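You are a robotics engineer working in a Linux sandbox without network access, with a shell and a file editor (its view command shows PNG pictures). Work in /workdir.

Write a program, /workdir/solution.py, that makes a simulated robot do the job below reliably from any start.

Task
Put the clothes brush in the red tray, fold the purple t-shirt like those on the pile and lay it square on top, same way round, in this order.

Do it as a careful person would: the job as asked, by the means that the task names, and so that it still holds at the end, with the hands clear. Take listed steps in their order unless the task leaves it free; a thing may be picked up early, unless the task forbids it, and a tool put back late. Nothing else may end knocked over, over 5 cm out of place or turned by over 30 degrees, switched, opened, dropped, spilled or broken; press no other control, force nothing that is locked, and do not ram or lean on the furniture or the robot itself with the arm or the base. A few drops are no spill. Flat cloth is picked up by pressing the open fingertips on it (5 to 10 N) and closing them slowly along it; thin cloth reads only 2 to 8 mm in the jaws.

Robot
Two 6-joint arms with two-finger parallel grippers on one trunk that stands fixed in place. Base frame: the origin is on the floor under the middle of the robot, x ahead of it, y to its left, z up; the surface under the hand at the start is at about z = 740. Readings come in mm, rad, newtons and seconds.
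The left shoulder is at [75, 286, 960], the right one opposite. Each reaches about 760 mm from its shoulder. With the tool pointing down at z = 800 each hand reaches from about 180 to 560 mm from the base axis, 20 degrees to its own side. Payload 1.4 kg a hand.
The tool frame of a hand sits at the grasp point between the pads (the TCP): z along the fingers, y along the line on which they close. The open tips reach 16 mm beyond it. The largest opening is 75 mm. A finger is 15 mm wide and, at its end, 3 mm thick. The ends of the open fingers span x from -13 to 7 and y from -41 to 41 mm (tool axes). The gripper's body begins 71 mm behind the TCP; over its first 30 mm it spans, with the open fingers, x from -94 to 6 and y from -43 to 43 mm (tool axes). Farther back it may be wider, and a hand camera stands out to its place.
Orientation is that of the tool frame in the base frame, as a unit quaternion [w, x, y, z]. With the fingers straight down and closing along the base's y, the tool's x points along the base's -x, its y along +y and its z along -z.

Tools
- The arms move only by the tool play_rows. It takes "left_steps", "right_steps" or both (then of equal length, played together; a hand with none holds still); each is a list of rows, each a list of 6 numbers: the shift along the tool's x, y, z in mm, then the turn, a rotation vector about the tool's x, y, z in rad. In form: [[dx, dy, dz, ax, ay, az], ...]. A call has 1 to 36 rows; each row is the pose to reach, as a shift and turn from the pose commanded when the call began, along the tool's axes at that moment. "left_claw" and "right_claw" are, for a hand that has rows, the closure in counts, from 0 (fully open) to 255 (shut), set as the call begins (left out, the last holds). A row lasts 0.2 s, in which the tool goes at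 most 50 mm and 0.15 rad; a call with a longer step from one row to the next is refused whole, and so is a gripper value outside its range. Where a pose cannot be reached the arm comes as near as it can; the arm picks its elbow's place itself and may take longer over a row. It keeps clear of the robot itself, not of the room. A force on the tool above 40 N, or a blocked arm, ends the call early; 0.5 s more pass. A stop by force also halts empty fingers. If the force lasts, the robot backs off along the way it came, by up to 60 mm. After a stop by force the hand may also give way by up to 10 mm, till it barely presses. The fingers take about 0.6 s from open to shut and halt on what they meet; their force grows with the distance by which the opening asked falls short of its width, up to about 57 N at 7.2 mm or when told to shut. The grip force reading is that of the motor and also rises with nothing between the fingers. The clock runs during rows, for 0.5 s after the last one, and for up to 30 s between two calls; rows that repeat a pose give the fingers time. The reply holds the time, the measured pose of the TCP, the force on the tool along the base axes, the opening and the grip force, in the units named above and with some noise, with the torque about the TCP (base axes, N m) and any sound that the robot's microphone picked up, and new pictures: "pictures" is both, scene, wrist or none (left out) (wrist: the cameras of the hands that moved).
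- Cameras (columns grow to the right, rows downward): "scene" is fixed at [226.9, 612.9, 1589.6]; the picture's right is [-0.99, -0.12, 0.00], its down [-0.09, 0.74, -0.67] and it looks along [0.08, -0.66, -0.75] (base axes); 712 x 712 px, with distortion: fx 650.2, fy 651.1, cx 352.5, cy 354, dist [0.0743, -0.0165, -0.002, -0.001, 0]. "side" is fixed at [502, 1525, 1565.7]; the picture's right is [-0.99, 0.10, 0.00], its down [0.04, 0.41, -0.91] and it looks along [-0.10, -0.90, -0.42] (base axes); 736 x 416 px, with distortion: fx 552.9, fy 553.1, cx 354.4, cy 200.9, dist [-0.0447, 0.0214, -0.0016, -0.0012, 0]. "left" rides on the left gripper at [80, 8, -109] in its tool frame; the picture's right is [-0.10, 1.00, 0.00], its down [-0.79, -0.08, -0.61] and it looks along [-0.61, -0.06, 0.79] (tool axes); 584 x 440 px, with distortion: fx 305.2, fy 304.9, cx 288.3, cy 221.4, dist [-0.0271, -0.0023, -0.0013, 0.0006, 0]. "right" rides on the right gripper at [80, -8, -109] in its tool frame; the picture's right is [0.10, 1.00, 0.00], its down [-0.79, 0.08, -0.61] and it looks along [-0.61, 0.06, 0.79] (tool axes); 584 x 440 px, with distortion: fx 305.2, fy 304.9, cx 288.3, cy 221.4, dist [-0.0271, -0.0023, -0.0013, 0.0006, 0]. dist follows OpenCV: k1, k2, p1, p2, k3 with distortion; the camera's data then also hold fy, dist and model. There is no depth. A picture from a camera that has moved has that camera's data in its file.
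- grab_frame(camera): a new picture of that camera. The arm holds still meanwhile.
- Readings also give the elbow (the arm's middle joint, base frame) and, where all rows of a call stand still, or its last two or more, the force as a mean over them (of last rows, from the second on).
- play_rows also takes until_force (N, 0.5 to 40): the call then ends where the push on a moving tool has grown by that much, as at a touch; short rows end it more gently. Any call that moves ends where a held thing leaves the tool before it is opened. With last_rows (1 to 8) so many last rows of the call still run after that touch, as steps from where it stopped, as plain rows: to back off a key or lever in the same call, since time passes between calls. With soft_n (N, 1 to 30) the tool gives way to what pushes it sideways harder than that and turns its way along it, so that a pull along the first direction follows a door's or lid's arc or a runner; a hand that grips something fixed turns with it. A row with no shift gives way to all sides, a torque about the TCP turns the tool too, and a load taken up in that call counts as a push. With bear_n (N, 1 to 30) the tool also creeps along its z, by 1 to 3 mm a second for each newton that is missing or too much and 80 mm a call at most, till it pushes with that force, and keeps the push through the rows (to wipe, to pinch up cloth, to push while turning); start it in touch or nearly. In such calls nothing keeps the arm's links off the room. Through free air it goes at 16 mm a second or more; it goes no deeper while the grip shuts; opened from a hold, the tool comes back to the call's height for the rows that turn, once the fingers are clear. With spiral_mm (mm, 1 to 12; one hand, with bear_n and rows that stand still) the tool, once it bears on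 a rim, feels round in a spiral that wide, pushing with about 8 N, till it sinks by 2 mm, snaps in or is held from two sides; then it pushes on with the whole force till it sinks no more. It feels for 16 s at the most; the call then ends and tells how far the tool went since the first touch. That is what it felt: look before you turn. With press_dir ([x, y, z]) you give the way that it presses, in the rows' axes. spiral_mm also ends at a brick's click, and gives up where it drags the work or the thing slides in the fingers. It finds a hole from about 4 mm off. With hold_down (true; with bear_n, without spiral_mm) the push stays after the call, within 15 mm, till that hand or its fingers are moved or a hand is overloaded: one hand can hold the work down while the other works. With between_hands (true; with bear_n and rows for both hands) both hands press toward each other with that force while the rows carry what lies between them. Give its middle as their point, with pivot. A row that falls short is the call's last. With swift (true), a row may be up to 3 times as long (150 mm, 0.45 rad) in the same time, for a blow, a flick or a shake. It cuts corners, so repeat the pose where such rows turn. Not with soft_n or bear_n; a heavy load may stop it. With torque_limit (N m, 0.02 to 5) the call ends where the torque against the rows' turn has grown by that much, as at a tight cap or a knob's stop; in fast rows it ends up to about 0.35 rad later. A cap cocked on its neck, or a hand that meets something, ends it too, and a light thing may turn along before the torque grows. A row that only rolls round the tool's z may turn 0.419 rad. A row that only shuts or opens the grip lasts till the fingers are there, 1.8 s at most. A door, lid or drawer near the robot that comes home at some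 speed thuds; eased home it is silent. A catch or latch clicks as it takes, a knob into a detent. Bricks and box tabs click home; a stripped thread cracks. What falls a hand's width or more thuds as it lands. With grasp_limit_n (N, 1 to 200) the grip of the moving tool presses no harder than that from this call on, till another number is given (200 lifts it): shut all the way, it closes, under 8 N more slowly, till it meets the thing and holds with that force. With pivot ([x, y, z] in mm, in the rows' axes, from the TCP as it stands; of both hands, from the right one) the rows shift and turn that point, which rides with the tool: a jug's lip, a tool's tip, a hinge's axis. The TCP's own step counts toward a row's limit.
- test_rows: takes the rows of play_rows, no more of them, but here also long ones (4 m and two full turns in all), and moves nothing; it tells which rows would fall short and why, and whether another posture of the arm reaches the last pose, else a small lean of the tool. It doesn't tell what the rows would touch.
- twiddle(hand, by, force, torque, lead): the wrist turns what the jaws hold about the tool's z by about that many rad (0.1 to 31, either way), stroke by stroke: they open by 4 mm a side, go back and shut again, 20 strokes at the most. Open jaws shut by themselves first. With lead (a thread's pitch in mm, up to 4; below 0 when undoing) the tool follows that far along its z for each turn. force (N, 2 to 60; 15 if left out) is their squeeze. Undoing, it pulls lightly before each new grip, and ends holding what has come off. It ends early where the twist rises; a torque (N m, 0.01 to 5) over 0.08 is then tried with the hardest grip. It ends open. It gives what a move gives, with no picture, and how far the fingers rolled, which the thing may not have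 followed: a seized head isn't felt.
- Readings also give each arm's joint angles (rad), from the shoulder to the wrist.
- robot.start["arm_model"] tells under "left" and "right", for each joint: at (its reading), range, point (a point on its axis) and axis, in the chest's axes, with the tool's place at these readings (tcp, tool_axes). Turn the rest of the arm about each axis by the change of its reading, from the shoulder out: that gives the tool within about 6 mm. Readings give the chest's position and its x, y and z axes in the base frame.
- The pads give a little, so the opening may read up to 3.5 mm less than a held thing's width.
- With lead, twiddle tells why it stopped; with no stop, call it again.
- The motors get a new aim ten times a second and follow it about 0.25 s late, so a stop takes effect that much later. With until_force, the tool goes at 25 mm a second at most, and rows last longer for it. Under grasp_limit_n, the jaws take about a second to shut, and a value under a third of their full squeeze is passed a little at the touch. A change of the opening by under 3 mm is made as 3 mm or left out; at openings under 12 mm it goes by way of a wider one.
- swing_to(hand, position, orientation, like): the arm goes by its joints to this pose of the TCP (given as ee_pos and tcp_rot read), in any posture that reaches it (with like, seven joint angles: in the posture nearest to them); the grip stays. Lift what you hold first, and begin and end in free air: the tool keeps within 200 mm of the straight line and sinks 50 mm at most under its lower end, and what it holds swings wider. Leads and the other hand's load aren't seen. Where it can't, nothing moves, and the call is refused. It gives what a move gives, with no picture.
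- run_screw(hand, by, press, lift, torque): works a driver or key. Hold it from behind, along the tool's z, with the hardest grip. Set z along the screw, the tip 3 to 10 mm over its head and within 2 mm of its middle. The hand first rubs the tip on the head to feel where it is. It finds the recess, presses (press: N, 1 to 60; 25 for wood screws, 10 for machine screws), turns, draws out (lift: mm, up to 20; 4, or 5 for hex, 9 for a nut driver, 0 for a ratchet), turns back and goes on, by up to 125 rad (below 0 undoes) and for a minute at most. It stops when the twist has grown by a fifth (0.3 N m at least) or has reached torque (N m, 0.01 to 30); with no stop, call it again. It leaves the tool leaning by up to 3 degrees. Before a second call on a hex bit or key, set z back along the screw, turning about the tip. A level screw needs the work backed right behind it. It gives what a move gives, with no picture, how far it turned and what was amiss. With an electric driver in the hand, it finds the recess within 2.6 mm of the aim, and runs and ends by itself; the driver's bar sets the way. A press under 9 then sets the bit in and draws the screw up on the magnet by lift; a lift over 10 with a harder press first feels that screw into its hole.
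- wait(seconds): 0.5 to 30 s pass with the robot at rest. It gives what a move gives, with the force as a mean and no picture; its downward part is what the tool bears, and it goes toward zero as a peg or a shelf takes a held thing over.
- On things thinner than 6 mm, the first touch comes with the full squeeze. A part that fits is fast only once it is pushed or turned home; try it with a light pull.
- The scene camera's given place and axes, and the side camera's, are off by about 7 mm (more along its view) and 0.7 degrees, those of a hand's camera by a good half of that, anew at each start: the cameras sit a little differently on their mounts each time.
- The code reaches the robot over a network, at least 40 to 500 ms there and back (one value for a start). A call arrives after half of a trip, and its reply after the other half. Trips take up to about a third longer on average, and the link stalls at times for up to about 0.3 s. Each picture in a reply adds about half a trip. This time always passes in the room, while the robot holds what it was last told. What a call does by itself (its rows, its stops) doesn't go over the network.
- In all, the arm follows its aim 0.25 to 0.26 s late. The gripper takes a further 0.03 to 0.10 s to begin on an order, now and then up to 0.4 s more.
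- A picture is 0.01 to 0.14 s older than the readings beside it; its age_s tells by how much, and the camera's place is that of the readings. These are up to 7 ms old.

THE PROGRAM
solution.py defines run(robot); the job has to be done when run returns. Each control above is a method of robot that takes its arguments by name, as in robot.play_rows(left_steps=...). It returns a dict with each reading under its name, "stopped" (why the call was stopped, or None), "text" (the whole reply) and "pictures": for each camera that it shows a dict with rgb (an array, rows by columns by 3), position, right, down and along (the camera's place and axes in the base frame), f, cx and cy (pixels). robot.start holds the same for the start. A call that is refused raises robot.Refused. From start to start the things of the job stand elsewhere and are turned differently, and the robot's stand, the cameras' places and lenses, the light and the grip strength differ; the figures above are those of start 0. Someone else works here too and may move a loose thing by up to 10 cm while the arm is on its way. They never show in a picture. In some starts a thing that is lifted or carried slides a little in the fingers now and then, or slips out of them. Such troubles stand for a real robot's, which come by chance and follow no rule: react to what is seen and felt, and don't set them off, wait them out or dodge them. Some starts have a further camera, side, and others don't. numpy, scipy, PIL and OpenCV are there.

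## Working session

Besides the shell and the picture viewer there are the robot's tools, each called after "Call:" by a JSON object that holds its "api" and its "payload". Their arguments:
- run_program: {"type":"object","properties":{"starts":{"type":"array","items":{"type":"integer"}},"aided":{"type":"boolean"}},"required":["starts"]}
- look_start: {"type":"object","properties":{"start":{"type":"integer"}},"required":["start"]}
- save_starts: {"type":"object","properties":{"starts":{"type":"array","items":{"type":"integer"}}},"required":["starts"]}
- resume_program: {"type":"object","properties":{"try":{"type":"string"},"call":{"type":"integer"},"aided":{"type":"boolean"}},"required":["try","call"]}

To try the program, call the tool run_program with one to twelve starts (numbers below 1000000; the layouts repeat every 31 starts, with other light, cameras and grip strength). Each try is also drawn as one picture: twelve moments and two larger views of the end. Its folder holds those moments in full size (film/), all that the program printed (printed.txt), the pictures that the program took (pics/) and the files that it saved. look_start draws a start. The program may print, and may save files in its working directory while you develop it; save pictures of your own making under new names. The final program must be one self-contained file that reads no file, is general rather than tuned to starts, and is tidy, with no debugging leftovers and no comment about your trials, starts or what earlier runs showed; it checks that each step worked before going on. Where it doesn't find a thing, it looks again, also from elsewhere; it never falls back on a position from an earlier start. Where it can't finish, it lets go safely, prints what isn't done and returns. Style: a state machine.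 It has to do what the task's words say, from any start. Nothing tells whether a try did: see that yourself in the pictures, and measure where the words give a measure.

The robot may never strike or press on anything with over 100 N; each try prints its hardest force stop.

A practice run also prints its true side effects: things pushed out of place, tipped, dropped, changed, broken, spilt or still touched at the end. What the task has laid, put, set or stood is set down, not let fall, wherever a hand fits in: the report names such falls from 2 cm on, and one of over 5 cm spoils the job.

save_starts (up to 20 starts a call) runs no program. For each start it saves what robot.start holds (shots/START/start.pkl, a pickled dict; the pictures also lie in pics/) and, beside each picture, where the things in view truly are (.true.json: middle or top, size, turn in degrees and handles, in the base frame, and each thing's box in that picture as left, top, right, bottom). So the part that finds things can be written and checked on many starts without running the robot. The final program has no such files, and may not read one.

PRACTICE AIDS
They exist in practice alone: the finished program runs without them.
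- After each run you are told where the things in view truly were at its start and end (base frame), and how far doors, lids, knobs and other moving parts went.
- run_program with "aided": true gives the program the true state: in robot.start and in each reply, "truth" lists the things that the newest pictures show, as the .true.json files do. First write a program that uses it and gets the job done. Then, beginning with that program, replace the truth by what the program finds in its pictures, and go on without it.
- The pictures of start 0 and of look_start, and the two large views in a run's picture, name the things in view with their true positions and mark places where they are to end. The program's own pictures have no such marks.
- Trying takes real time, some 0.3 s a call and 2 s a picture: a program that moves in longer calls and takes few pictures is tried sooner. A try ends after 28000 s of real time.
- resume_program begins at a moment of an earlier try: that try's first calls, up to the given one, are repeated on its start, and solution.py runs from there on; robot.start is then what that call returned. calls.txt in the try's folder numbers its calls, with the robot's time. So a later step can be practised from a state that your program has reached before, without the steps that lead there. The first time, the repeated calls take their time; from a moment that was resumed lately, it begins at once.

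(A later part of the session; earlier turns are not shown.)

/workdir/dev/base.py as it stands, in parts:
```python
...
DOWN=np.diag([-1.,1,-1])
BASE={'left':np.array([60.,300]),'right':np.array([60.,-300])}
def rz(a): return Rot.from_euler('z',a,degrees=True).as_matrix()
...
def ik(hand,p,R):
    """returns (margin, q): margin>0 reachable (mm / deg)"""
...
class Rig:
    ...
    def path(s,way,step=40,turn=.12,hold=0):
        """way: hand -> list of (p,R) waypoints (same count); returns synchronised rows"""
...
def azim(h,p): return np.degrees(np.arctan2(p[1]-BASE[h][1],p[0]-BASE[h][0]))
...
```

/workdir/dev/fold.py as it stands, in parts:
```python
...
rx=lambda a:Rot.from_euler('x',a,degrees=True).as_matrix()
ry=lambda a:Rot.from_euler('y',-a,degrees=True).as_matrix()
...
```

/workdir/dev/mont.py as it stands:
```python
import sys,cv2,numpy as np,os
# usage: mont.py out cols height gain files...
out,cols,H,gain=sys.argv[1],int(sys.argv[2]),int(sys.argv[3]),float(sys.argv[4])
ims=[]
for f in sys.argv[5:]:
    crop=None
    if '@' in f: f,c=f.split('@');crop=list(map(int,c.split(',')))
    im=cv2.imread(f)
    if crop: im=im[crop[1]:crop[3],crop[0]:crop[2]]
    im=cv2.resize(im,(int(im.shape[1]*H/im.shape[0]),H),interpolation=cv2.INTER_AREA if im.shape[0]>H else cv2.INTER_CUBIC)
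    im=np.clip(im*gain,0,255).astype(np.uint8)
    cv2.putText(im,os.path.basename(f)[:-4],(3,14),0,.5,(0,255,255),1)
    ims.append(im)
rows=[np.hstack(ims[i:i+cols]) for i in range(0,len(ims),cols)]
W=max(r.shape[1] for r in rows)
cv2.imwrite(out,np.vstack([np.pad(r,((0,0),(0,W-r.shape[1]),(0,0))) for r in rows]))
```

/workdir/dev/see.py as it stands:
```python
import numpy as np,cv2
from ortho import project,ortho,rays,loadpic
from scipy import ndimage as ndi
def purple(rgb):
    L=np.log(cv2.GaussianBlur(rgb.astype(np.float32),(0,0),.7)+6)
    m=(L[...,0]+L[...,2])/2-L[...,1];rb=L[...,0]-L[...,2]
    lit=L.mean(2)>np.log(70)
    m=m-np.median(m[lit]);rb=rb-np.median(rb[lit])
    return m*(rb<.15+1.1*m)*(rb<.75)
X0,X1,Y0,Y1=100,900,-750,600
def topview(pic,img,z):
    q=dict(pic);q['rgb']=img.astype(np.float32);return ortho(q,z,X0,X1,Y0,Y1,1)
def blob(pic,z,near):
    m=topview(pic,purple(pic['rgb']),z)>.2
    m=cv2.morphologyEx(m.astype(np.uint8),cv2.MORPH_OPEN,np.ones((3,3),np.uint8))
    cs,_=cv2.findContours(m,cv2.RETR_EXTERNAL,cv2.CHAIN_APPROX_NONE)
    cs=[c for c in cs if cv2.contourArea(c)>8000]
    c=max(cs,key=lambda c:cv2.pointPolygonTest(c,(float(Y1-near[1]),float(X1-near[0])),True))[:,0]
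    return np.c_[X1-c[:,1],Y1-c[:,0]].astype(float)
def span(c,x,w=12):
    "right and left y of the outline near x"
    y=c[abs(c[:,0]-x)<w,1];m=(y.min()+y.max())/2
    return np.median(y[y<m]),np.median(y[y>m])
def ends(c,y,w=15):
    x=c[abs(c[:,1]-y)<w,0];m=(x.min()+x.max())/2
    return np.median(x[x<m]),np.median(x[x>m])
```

View /workdir/runs/016_start0/film.png

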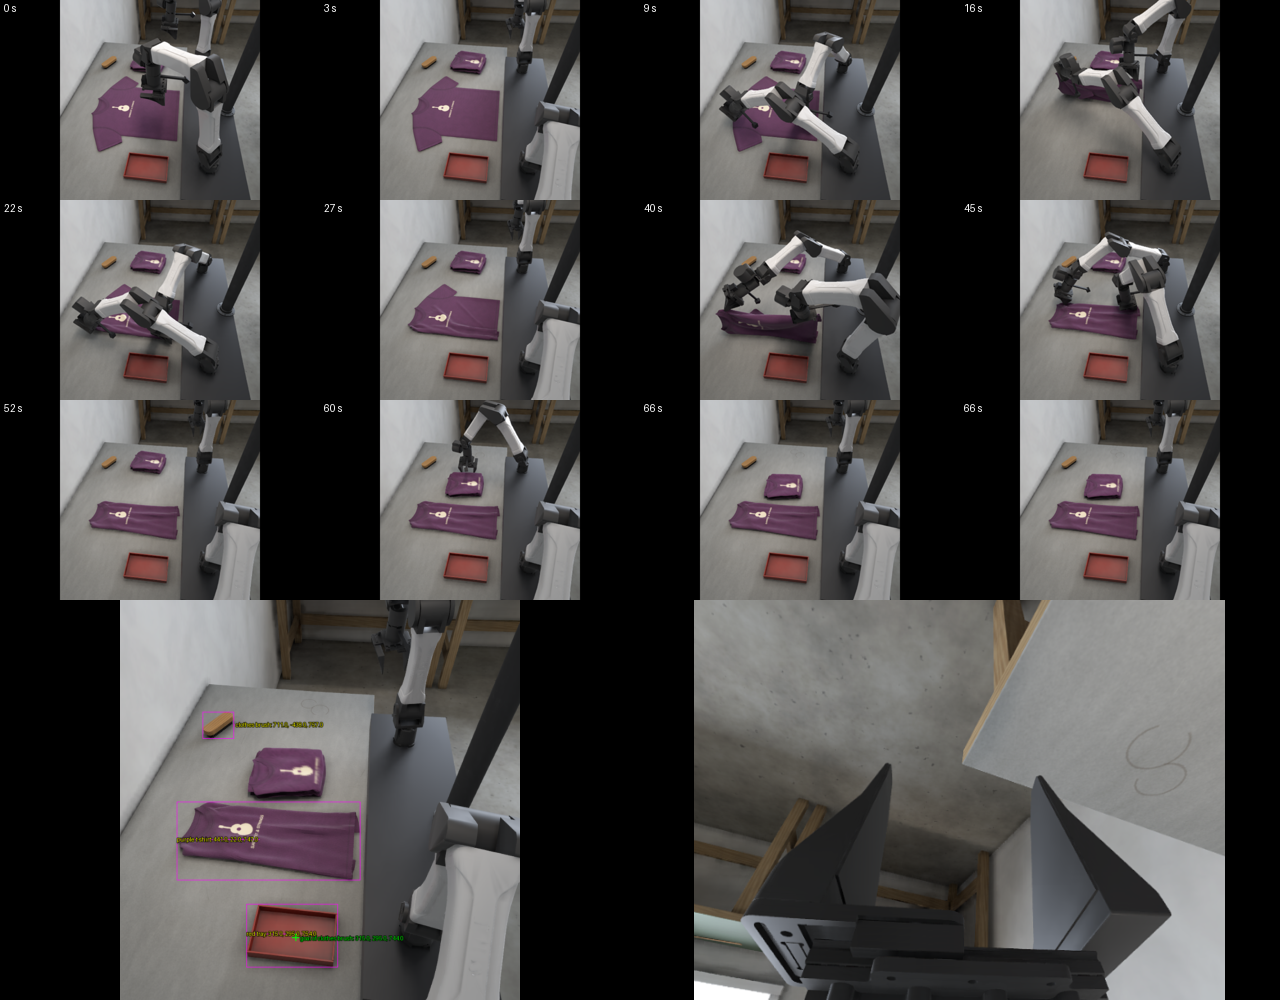

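```bash
cd /workdir; python - <<'E'
import json,glob,numpy as np,os
for d in [f'shots/{i}' for i in range(31)]+sorted(glob.glob('runs/016_start*')):
    p=json.load(open(d+'/pics/000_scene.json'));s=d+'/pics/000_side.json'
    q=json.load(open(s)) if os.path.exists(s) else None
    print(d[-9:],np.round(p['position']).astype(int),np.round(p['along'],2),round(p['f']),round(p['cx']*2),'| side',q and np.round(q['position']).astype(int))
E
python dev/mont.py view/a.png 8 220 1.2 $(for i in $(seq 0 30); do echo shots/$i/pics/000_scene.png; done)
```

```text
shots/0 [ 227  613 1590] [ 0.08 -0.66 -0.75] 650 705 | side [ 502 1525 1566]
shots/1 [ 351  977 1819] [-0.04 -0.67 -0.74] 844 705 | side [ 699  901 1171]
shots/2 [ 432  740 1397] [-0.19 -0.77 -0.61] 657 705 | side [  544 -1039  1130]
shots/3 [ 724  624 1426] [-0.45 -0.63 -0.64] 539 705 | side [  26 1144 1199]
shots/4 [ 409  700 2006] [-0.04 -0.53 -0.85] 926 705 | side [ 161  838 1183]
shots/5 [ 263  834 1419] [ 0.04 -0.77 -0.64] 654 705 | side [ 125 -842 1124]
shots/6 [ 697  418 1734] [-0.29 -0.4  -0.87] 478 705 | side [ 252 1204 1237]
shots/7 [ 461  809 1430] [-0.16 -0.75 -0.65] 590 705 | side [  30 1587 1421]
shots/8 [  679 -1011  1723] [-0.13  0.74 -0.66] 940 705 | side [  22 1211 1161]
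shots/9 [ 723  726 1555] [-0.33 -0.59 -0.74] 529 705 | side [-186  696 1285]
shots/10 [ 681  673 1498] [-0.37 -0.63 -0.68] 521 705 | side [ 705 -929 1242]
shots/11 [ 213  718 1467] [ 0.12 -0.72 -0.69] 633 705 | side [ 762 1487 1604]
shots/12 [ 459  735 1404] [-0.21 -0.76 -0.62] 649 705 | side [-212 -738 1250]
shots/13 [ 273 -971 1926] [ 0.12  0.58 -0.81] 951 705 | side [ 670  804 1162]
shots/14 [ 643  661 1582] [-0.3  -0.58 -0.76] 512 705 | side [  52  866 1135]
shots/15 [ 547  632 1602] [-0.22 -0.56 -0.8 ] 580 705 | side [ 112 -898 1180]
shots/16 [ 569  628 1598] [-0.23 -0.57 -0.79] 527 705 | side [ 442 1178 1403]
shots/17 [ 615  518 1645] [-0.28 -0.47 -0.83] 504 705 | side [-148 -720 1272]
shots/18 [ 603  586 1630] [-0.26 -0.53 -0.81] 520 705 | side [ 382  909 1113]
shots/19 [ 660  706 1952] [-0.25 -0.48 -0.84] 797 705 | side [ 125  866 1133]
shots/20 [ 686 -574 1636] [-0.29  0.5  -0.81] 587 705 | side [ 762  829 1112]
shots/21 [ 652  679 1491] [-0.34 -0.63 -0.69] 534 705 | side [  50  769 1293]
shots/22 [ 672 -473 1665] [-0.24  0.48 -0.85] 597 705 | side [-301 1384 1529]
shots/23 [ 679  490 1631] [-0.34 -0.45 -0.82] 504 705 | side [ 627 -917 1062]
shots/24 [ 115 -480 1667] [ 0.4   0.53 -0.74] 799 705 | side [ 564  919 1184]
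shots/25 [  112 -1314  2167] [ 0.18  0.66 -0.73] 951 705 | side [ 498  860 1199]
shots/26 [  -36 -1105  2243] [ 0.26  0.58 -0.77] 951 705 | side [ 318  825 1283]
shots/27 [ 411  715 1594] [-0.09 -0.6  -0.8 ] 638 705 | side [ 663 1319 1147]
shots/28 [ 387  694 1525] [-0.12 -0.68 -0.73] 650 705 | side [  42 1165 1278]
shots/29 [ 610  727 1355] [-0.36 -0.71 -0.6 ] 567 705 | side [ -113 -1151  1314]
shots/30 [ 715  953 1637] [-0.3  -0.74 -0.6 ] 817 705 | side [  620 -1047  1278]
16_start0 [ 227  613 1590] [ 0.08 -0.66 -0.75] 650 705 | side [ 502 1525 1566]
_start124 [ 522  568 1648] [-0.19 -0.57 -0.8 ] 548 705 | side [ -411 -1042  1331]
_start155 [ 235  700 1487] [ 0.06 -0.75 -0.66] 680 705 | side [ 674 1182 1239]
_start186 [ 606 -971 1393] [-0.11  0.81 -0.58] 848 705 | side [ 613  847 1158]
_start217 [ 561 1175 2104] [-0.12 -0.69 -0.72] 951 705 | side [ 104  805 1201]
_start248 [ 624  560 1637] [-0.27 -0.54 -0.79] 502 705 | side [ 634  852 1116]
_start279 [ 414  838 1887] [-0.06 -0.64 -0.77] 917 705 | side [ 262 1504 1595]
6_start31 [ 367  487 1719] [-0.04 -0.52 -0.85] 639 705 | side [  67  769 1272]
_start310 [ 536  633 1585] [-0.21 -0.63 -0.75] 548 705 | side [ 390 1543 1510]
_start341 [ 727  508 1640] [-0.35 -0.5  -0.79] 479 705 | side [  67 1185 1158]
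6_start62 [ 671 1047 1581] [-0.25 -0.79 -0.56] 810 705 | side [  55  816 1104]
6_start93 [  90 1048 1550] [ 0.18 -0.83 -0.53] 951 705 | side [-286 -740 1124]
```

View /workdir/view/a.png

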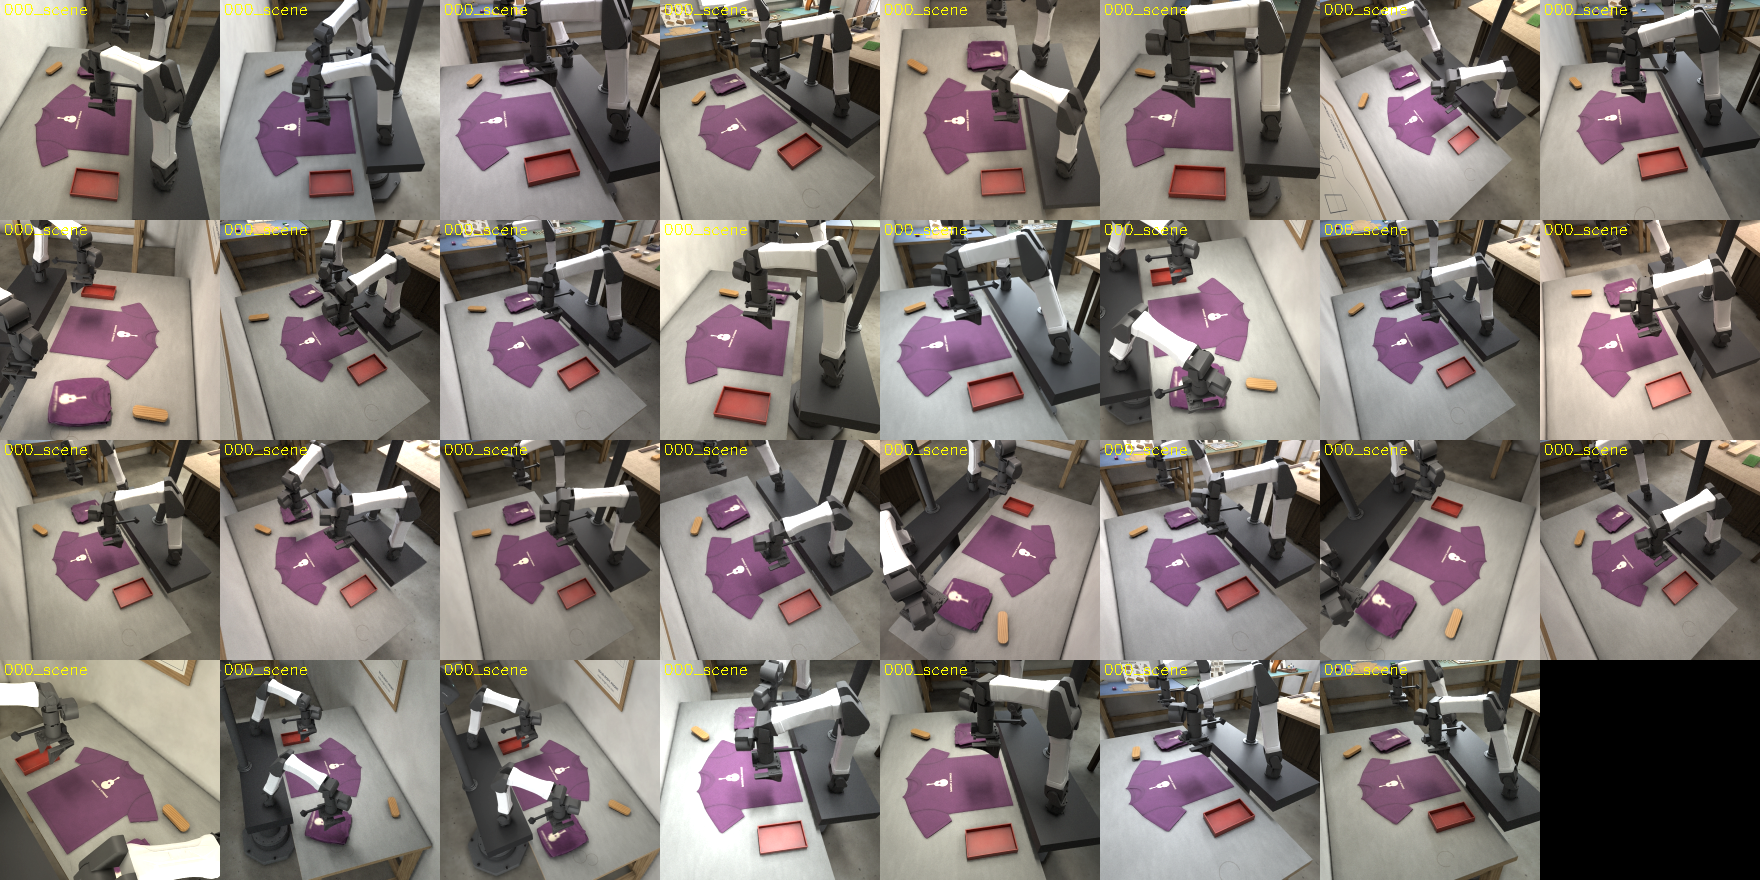

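```bash
cd /workdir; cat > /tmp/t.py <<'E'
import sys,json,pickle;sys.path.insert(0,'/workdir/dev')
from fold import *
st=pickle.load(open('/workdir/shots/0/start.pkl','rb'))
print([ (np.round(j['range'],2)) for j in st['arm_model']['left']['joints']] if 'joints' in st['arm_model']['left'] else st['arm_model']['left'])
for i in range(31):
    b=[t for t in json.load(open(f'/workdir/shots/{i}/pics/000_scene.true.json'))['things'] if 'brush' in t['name']]
    if not b: b=[t for t in json.load(open(f'/workdir/shots/{i}/pics/000_side.true.json'))['things'] if 'brush' in t['name']]
    b=b[0];c=np.array(b['centre'][:2]);best=[]
    for d in (0,25,40):
      sol=None
      for beta in range(0,50,3):
        for flip in (90,-90):
          yaw=(b['yaw']+flip+180)%360-180
          for sb in (1,-1):
            for al in range(0,47,4):
                R=rz(yaw)@rx(sb*beta)@ry(al)@DOWN;p=np.r_[c-d*rz(yaw)[:2,0],764]
                m,q,re=ik('right',p,R)
                if m>4 and re>10 and sol is None: sol=(beta,al,round(yaw-azim('right',c)))
        if sol:break
      best.append(sol)
    print(i,c,round(np.hypot(*(c-BASE['right']))),best)
E
python /tmp/t.py
```

```text
{'at': [0.75206, 0.26058, 0.0, 1.48807, 1.3926, 1.57638, 0.74752], 'range': [[-2.58309, 3.01942], [-1.53589, 2.05949], [0.0, 0.0], [0.03491, 3.05433], [-1.53589, 1.53589], [0.03491, 3.10669], [-2.05949, 2.05949]], 'point': [[60.0, 300.0, -40.9], [74.6, 286.3, 0.0], [74.6, 286.3, 0.0], [124.3, 239.8, 255.1], [308.1, 67.8, 270.8], [337.0, 40.9, 196.8], [308.3, 68.0, 161.5]], 'axis': [[0.0, 0.0, -1.0], [0.6832, 0.7302, 0.0], [0.0, 0.0, 0.0], [0.6832, 0.7302, 0.0], [0.6832, 0.7302, 0.0], [0.7302, -0.6832, 0.0003], [-0.004, -0.0038, 1.0]], 'slides': [False, False, False, False, False, False, False], 'tcp': [264.8, 68.7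, 30.3], 'tool_axes': [[-1.0, 0.0046, -0.004], [0.0046, 1.0, 0.0038], [0.004, 0.0038, -1.0]]}
0 [ 711. -438.] 665 [(33, 24, 75), (33, 16, 75), (30, 28, 75)]
1 [ 625. -345.] 567 [(0, 24, 38), (0, 20, 38), (0, 16, 38)]
2 [ 612. -432.] 568 [(6, 32, 74), (6, 28, 74), (6, 24, 74)]
3 [ 574. -418.] 527 [(0, 12, 56), (0, 8, 56), (0, 4, 56)]
4 [ 733. -397.] 680 [(21, 44, -30), (9, 44, -30), (3, 44, -30)]
5 [ 711. -269.] 652 [(0, 44, -18), (0, 40, -18), (0, 36, -18)]
6 [ 733. -392.] 679 [(27, 44, 55), (24, 40, 55), (21, 44, 55)]
7 [ 715. -314.] 655 [(24, 36, -63), (21, 40, -63), (18, 44, -63)]
8 [ 720. -383.] 665 [(15, 44, 6), (0, 40, 6), (0, 36, 6)]
9 [ 736. -230.] 680 [(24, 44, -23), (6, 44, -23), (0, 44, -23)]
10 [ 643. -463.] 605 [(0, 32, -16), (0, 28, -16), (0, 24, -16)]
11 [ 647. -310.] 587 [(0, 28, -8), (0, 20, -8), (0, 16, -8)]
12 [ 601. -399.] 550 [(0, 20, 35), (0, 16, 35), (0, 12, 35)]
13 [ 619. -464.] 583 [(0, 28, -3), (0, 20, -3), (0, 16, -3)]
14 [ 697. -366.] 640 [(3, 44, 37), (0, 44, 37), (0, 40, 37)]
15 [ 651. -395.] 599 [(0, 32, -6), (0, 24, -6), (0, 20, -6)]
16 [ 710. -321.] 650 [(18, 44, -58), (15, 44, -58), (15, 40, -58)]
17 [ 638. -383.] 584 [(0, 36, -50), (0, 28, -50), (0, 28, -50)]
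18 [ 696. -335.] 637 [(0, 40, -7), (0, 32, -7), (0, 28, -7)]
19 [ 617. -328.] 558 [(0, 28, 58), (0, 24, 58), (0, 20, 58)]
20 [ 637. -374.] 582 [(0, 36, -55), (0, 32, -55), (0, 28, -55)]
21 [ 645. -378.] 590 [(0, 28, 27), (0, 24, 27), (0, 20, 27)]
22 [ 694. -274.] 635 [(27, 4, -91), (27, 0, -91), (27, 0, -91)]
23 [ 625. -340.] 566 [(0, 32, 55), (0, 24, 55), (0, 20, 55)]
24 [ 668. -212.] 614 [(21, 0, -101), (21, 12, 79), (21, 8, 79)]
25 [ 741. -464.] 700 [(48, 4, -86), (45, 12, -86), (45, 12, -86)]
26 [ 693. -445.] 649 [(12, 44, -45), (6, 44, -45), (3, 44, -45)]
27 [ 686. -221.] 631 [(12, 40, -55), (9, 40, -55), (6, 44, -55)]
28 [ 631. -391.] 578 [(0, 28, -26), (0, 20, -26), (0, 16, -26)]
29 [ 582. -345.] 524 [(0, 12, 83), (0, 8, 83), (0, 4, 83)]
30 [ 662. -455.] 622 [(6, 44, 50), (3, 40, 50), (0, 44, 50)]
```

```bash
cd /workdir; ls; ls dev; ls runs | tail -30; cat solution.py; cat dev/base.py
```

```text
dev
pics
runs
shots
solution.py
start0
view
__pycache__
base.py
counter
crop.py
dry.py
exp010.py
exp015.py
fold.py
fold2.py
kin.py
last.sh
layouts.py
logs.sh
mont.py
om.py
ortho.py
see.py
summ.py
t_ik.py
tab.py
013_start31
013_start310
013_start341
013_start465
013_start62
014_start0
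014_start124
014_start155
014_start186
014_start217
014_start248
014_start279
014_start31
014_start310
014_start341
014_start62
014_start93
015_start0
016_start0
016_start124
016_start155
016_start186
016_start217
016_start248
016_start279
016_start31
016_start310
016_start341
016_start62
016_start93
import sys,os
sys.path.insert(0,'/workdir/dev')
from fold2 import *
def run(robot):
    g,x0,yc,pile=begin(robot);V=startno()//31%12
    P=dict(H=200,yaw=-17);P['in']=20
    Q=dict(L=253,inset=50,claw=0,depth=22,dH=15,drag=20,spread=0,roll=0,step=22,vh=108,vs=92)
    Q.update([{},dict(inset=62),dict(vh=104,vs=96),dict(vh=104,vs=96,inset=62),dict(vh=112,vs=86),dict(vh=112,vs=86,inset=62),dict(vh=100,vs=100,inset=55),
       dict(roll=14),dict(roll=7,spread=5,inset=55),dict(spread=10),dict(inset=55,drag=35),dict(inset=55,drag=0,step=40)][V]);log('variant',Q)
    side(g,1,np.array([x0+26,yc+Q['vh']]),np.array([x0+460,yc+Q['vs']]),70,P)
    look(g,745,(x0+250,yc+40));t=truth(g.last,'purple t-shirt')[0];hem=t['own_corners'][1];neck=t['neck']
    side(g,-1,np.array([max(hem[0]+26,208),hem[1]+182-Q['vh']]),np.array([neck[0]-24,neck[1]-Q['vs']]),20,P)
    (c0,r0),_=piles(robot.start);way=plan_push(np.array(c0[:2]),r0)
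    travel(g,{h:parked(h) for h in HANDS})
    push(g,way,1,0)
    c=look(g,748,(x0+250,20));log('widths',[np.diff(see.span(c,x0+u))[0] for u in (30,90,160,245,350,440)]);log('piles',piles(g.last))
    _,(c1,r1)=piles(g.last);c1=np.array(c1[:2])
    t=truth(g.last,'purple t-shirt')[0];x=t['neck'][0]-484+Q['L']
    yr,yl=see.span(c,x,40);log('edges',yr,yl)
    half(g,x,yr,yl,c1,r1,781,Q)
    view(g,c1,r1)
    (cb,rb),_=piles(g.last);way[-1]=(np.array(cb[:2]),rb)
    push(g,way[::-1],-1,-15)
    view(g,np.array(c0[:2]),r0)
import time
import numpy as np, cv2
from scipy.spatial.transform import Rotation as Rot, Slerp
HANDS=('left','right')
DOWN=np.diag([-1.,1,-1])
BASE={'left':np.array([60.,300]),'right':np.array([60.,-300])}
def rz(a): return Rot.from_euler('z',a,degrees=True).as_matrix()
def ori(yaw=0,tilt=0,tdir=None):
    if tdir is None: tdir=yaw
    a=np.radians(tdir)
    return Rot.from_rotvec(np.radians(tilt)*np.array([np.sin(a),-np.cos(a),0])).as_matrix()@rz(yaw)@DOWN
def quat2R(q): return Rot.from_quat([q[1],q[2],q[3],q[0]]).as_matrix()
def ik(hand,p,R):
    """returns (margin, q): margin>0 reachable (mm / deg)"""
    p=np.asarray(p,float)
    W=p-44.1*R[:,0]-166.4*R[:,2]
    d=W[:2]-BASE[hand];az=np.arctan2(d[1],d[0]);r=np.hypot(*d)
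    e=np.array([np.cos(az),np.sin(az),0]);n=np.array([-e[1],e[0],0])
    z=R[:,2];u=z-n*(z@n);nu=np.linalg.norm(u);u/=max(nu,1e-9)
    a=r-20-73.9*(u@e);b=W[2]-960-73.9*u[2]
    L=np.hypot(a,b);l1,l2=264.,252.2
    reach=l1+l2-L
    c=np.clip((l1*l1+l2*l2-L*L)/(2*l1*l2),-1,1);inner=np.arccos(c)
    up=np.arctan2(b,a)+np.arccos(np.clip((l1*l1+L*L-l2*l2)/(2*l1*L),-1,1))
    q2=np.pi/2-up
    fore=up-(np.pi-inner)-0.2402
    q3=fore-up+np.pi
    q4=fore-np.arctan2(u[2],u@e)
    q5=np.arcsin(np.clip(z@n,-1,1))
    k=np.cross(u,n)   # j5 axis, outward
    q6=np.arctan2(np.cross(k,-R[:,0])@-z,k@-R[:,0])
    m=min(reach,*(np.degrees(v) for v in (2.059-q2,q2+1.536,q3-.035,3.054-q3,1.536-abs(q4),1.536-abs(q5),2.059-abs(q6))))
    return m,np.array([az,q2,q3,q4,q5,q6]),reach
class Rig:
    def __init__(s,robot):
        s.robot=robot;s.last=robot.start;s.cmd={h:s.read(h) for h in HANDS};s.n=0;s.verbose=True
    def read(s,h): return np.array(s.last[h+'_ee_pos'],float),quat2R(s.last[h+'_tcp_rot'])
    def force(s,h): return np.array(s.last[h+'_contact_force'])
    def width(s,h): return s.last[h+'_gripper_width']
    def play(s,poses,claw=None,tag='',**kw):
        for h,ps in poses.items():
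            p0,R0=s.cmd[h]
            kw[h+'_steps']=[[*map(float,R0.T@(p-p0)),*map(float,Rot.from_matrix(R0.T@R).as_rotvec())] for p,R in ps]
            if claw is not None:
                c=claw.get(h) if isinstance(claw,dict) else claw
                if c is not None: kw[h+'_claw']=int(c)
        t=time.time()
        r=s.last=s.robot.play_rows(**kw);s.n+=1
        for h,ps in poses.items():
            s.cmd[h]=ps[-1]
            if r['stopped'] or 'out of reach' in r['text']: s.cmd[h]=s.read(h)
        if s.verbose:
            print(f'[{s.n}] {tag} t={r["t"]} real={time.time()-t:.1f} stop={r["stopped"]}')
            for h,ps in poses.items():
                p,R=s.read(h)
                print('   ',h,'pos',np.round(p,1),'err',np.round(p-ps[-1][0],1),'rot',np.round(np.degrees(Rot.from_matrix(R@ps[-1][1].T).as_rotvec()),1),'F',s.force(h),'w',s.width(h),r[h+'_grasp_force'])
            for l in r['text'].split('\n'):
                if not l.startswith(('t:','left_','right_','chest')) and l.strip() and 'joints allow' not in l and 'stops so far' not in l: print('    >',l)
        return r
    def path(s,way,step=40,turn=.12,hold=0):
        """way: hand -> list of (p,R) waypoints (same count); returns synchronised rows"""
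        out={h:[] for h in way};cur={h:s.cmd[h] for h in way}
        for i in range(len(next(iter(way.values())))):
            n=1
            for h in way:
                p,R=way[h][i];R=cur[h][1] if R is None else R
                n=max(n,int(np.ceil(max(np.linalg.norm(np.array(p)-cur[h][0])/step,Rot.from_matrix(cur[h][1].T@R).magnitude()/turn)-1e-6)))
            for h in way:
                p,R=way[h][i];p=np.array(p,float);p0,R0=cur[h];R=R0 if R is None else R
                v=Rot.from_matrix(R0.T@R).as_rotvec()
                out[h]+=[(p0+(p-p0)*k/n,R0@Rot.from_rotvec(v*k/n).as_matrix()) for k in range(1,n+1)]
                cur[h]=(p,R)
        for h in way: out[h]+=[out[h][-1]]*hold
        return out
    def move(s,way,step=40,turn=.12,hold=0,claw=None,pictures=None,**kw):
        way={h:(w if isinstance(w,list) else [w]) for h,w in way.items()}
        rows=s.path(way,step,turn,hold);n=len(next(iter(rows.values())))
        for a in range(0,n,36):
            k=dict(kw)
            if pictures and a+36>=n:k['pictures']=pictures
            r=s.play({h:v[a:a+36] for h,v in rows.items()},claw if a==0 else None,**k)
            if r['stopped'] or 'out of reach' in r['text']:break
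        return r
    def stay(s,hands,n=1,claw=None,**kw):
        return s.play({h:[s.cmd[h]]*n for h in hands},claw,**kw)
    def shift(s,hands,d,**kw):
        return s.move({h:(s.cmd[h][0]+d,None) for h in hands},**kw)
    def snap(s,*cams):
        return [s.robot.grab_frame(camera=c)['pictures'][c] for c in cams]
def truth(r,name):
    return [t for t in r['truth'] if t['name']==name]
import os
def startno(): return int(os.getcwd().split('start')[-1].split('_')[0])
def azim(h,p): return np.degrees(np.arctan2(p[1]-BASE[h][1],p[0]-BASE[h][0]))
def least_tilt(h,p,yaw,lo=0,margin=12):
    for t in range(lo,91,2):
        m,q,reach=ik(h,p,ori(yaw,t))
        if m>3 and reach>margin: return t
    print('UNREACHABLE',h,p,yaw);return 80
def tipz(R,z):
    "TCP height with the lowest finger point at z"
    return z-min((R@np.array([x,0,16.]))[2] for x in (-7,7))
def at_tip(xy,z,R):
    "TCP pose whose finger end is over xy and lowest point at z"
    p=np.array([xy[0],xy[1],0.])-R@np.array([0,0,16.]);p[2]=tipz(R,z);return p,R
def park(g,**kw):
    return g.move({'left':([200,560,1000],ori(60,10)),'right':([200,-560,1000],ori(-60,10))},step=48,turn=.14,**kw)
def pinch(g,spots,claw=100,z=742,depth=18,pre=True,pictures=None):
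    g.move({h:[at_tip(xy,z+70,R),at_tip(xy,z+12,R)] for h,(xy,R) in spots.items()},claw=claw,step=48,turn=.14,tag='hover')
    g.move({h:at_tip(xy,z-depth,R) for h,(xy,R) in spots.items()},step=12,tag='press')
    kw={'pictures':pictures} if pictures else {}
    g.stay(spots,1,claw=255,grasp_limit_n=40,tag='pinch',**kw)
import builtins,fcntl
def quiet():
    "send the step log to log.txt instead of stdout"
    f=open('log.txt','w',buffering=1)
    globals()['print']=lambda *a,**k:builtins.print(*a,file=f,**k)
    return globals()['print']
def variant():
    with open('/workdir/dev/counter','r+') as f:
        fcntl.flock(f,fcntl.LOCK_EX);v=int(f.read());f.seek(0);f.write(str(v+1));f.truncate()
    return v
def brief(r):
    t=truth(r,'purple t-shirt')
    return {k:t[0][k] for k in ('own_corners','neck','top_z','lies_open') if k in t[0]} if t else None
def test(g,way):
    kw={}
    for h,ps in way.items():
        p0,R0=g.cmd[h]
        kw[h+'_steps']=[[*map(float,R0.T@(np.array(p)-p0)),*map(float,Rot.from_matrix(R0.T@R).as_rotvec())] for p,R in ps]
    return g.robot.test_rows(**kw)
```

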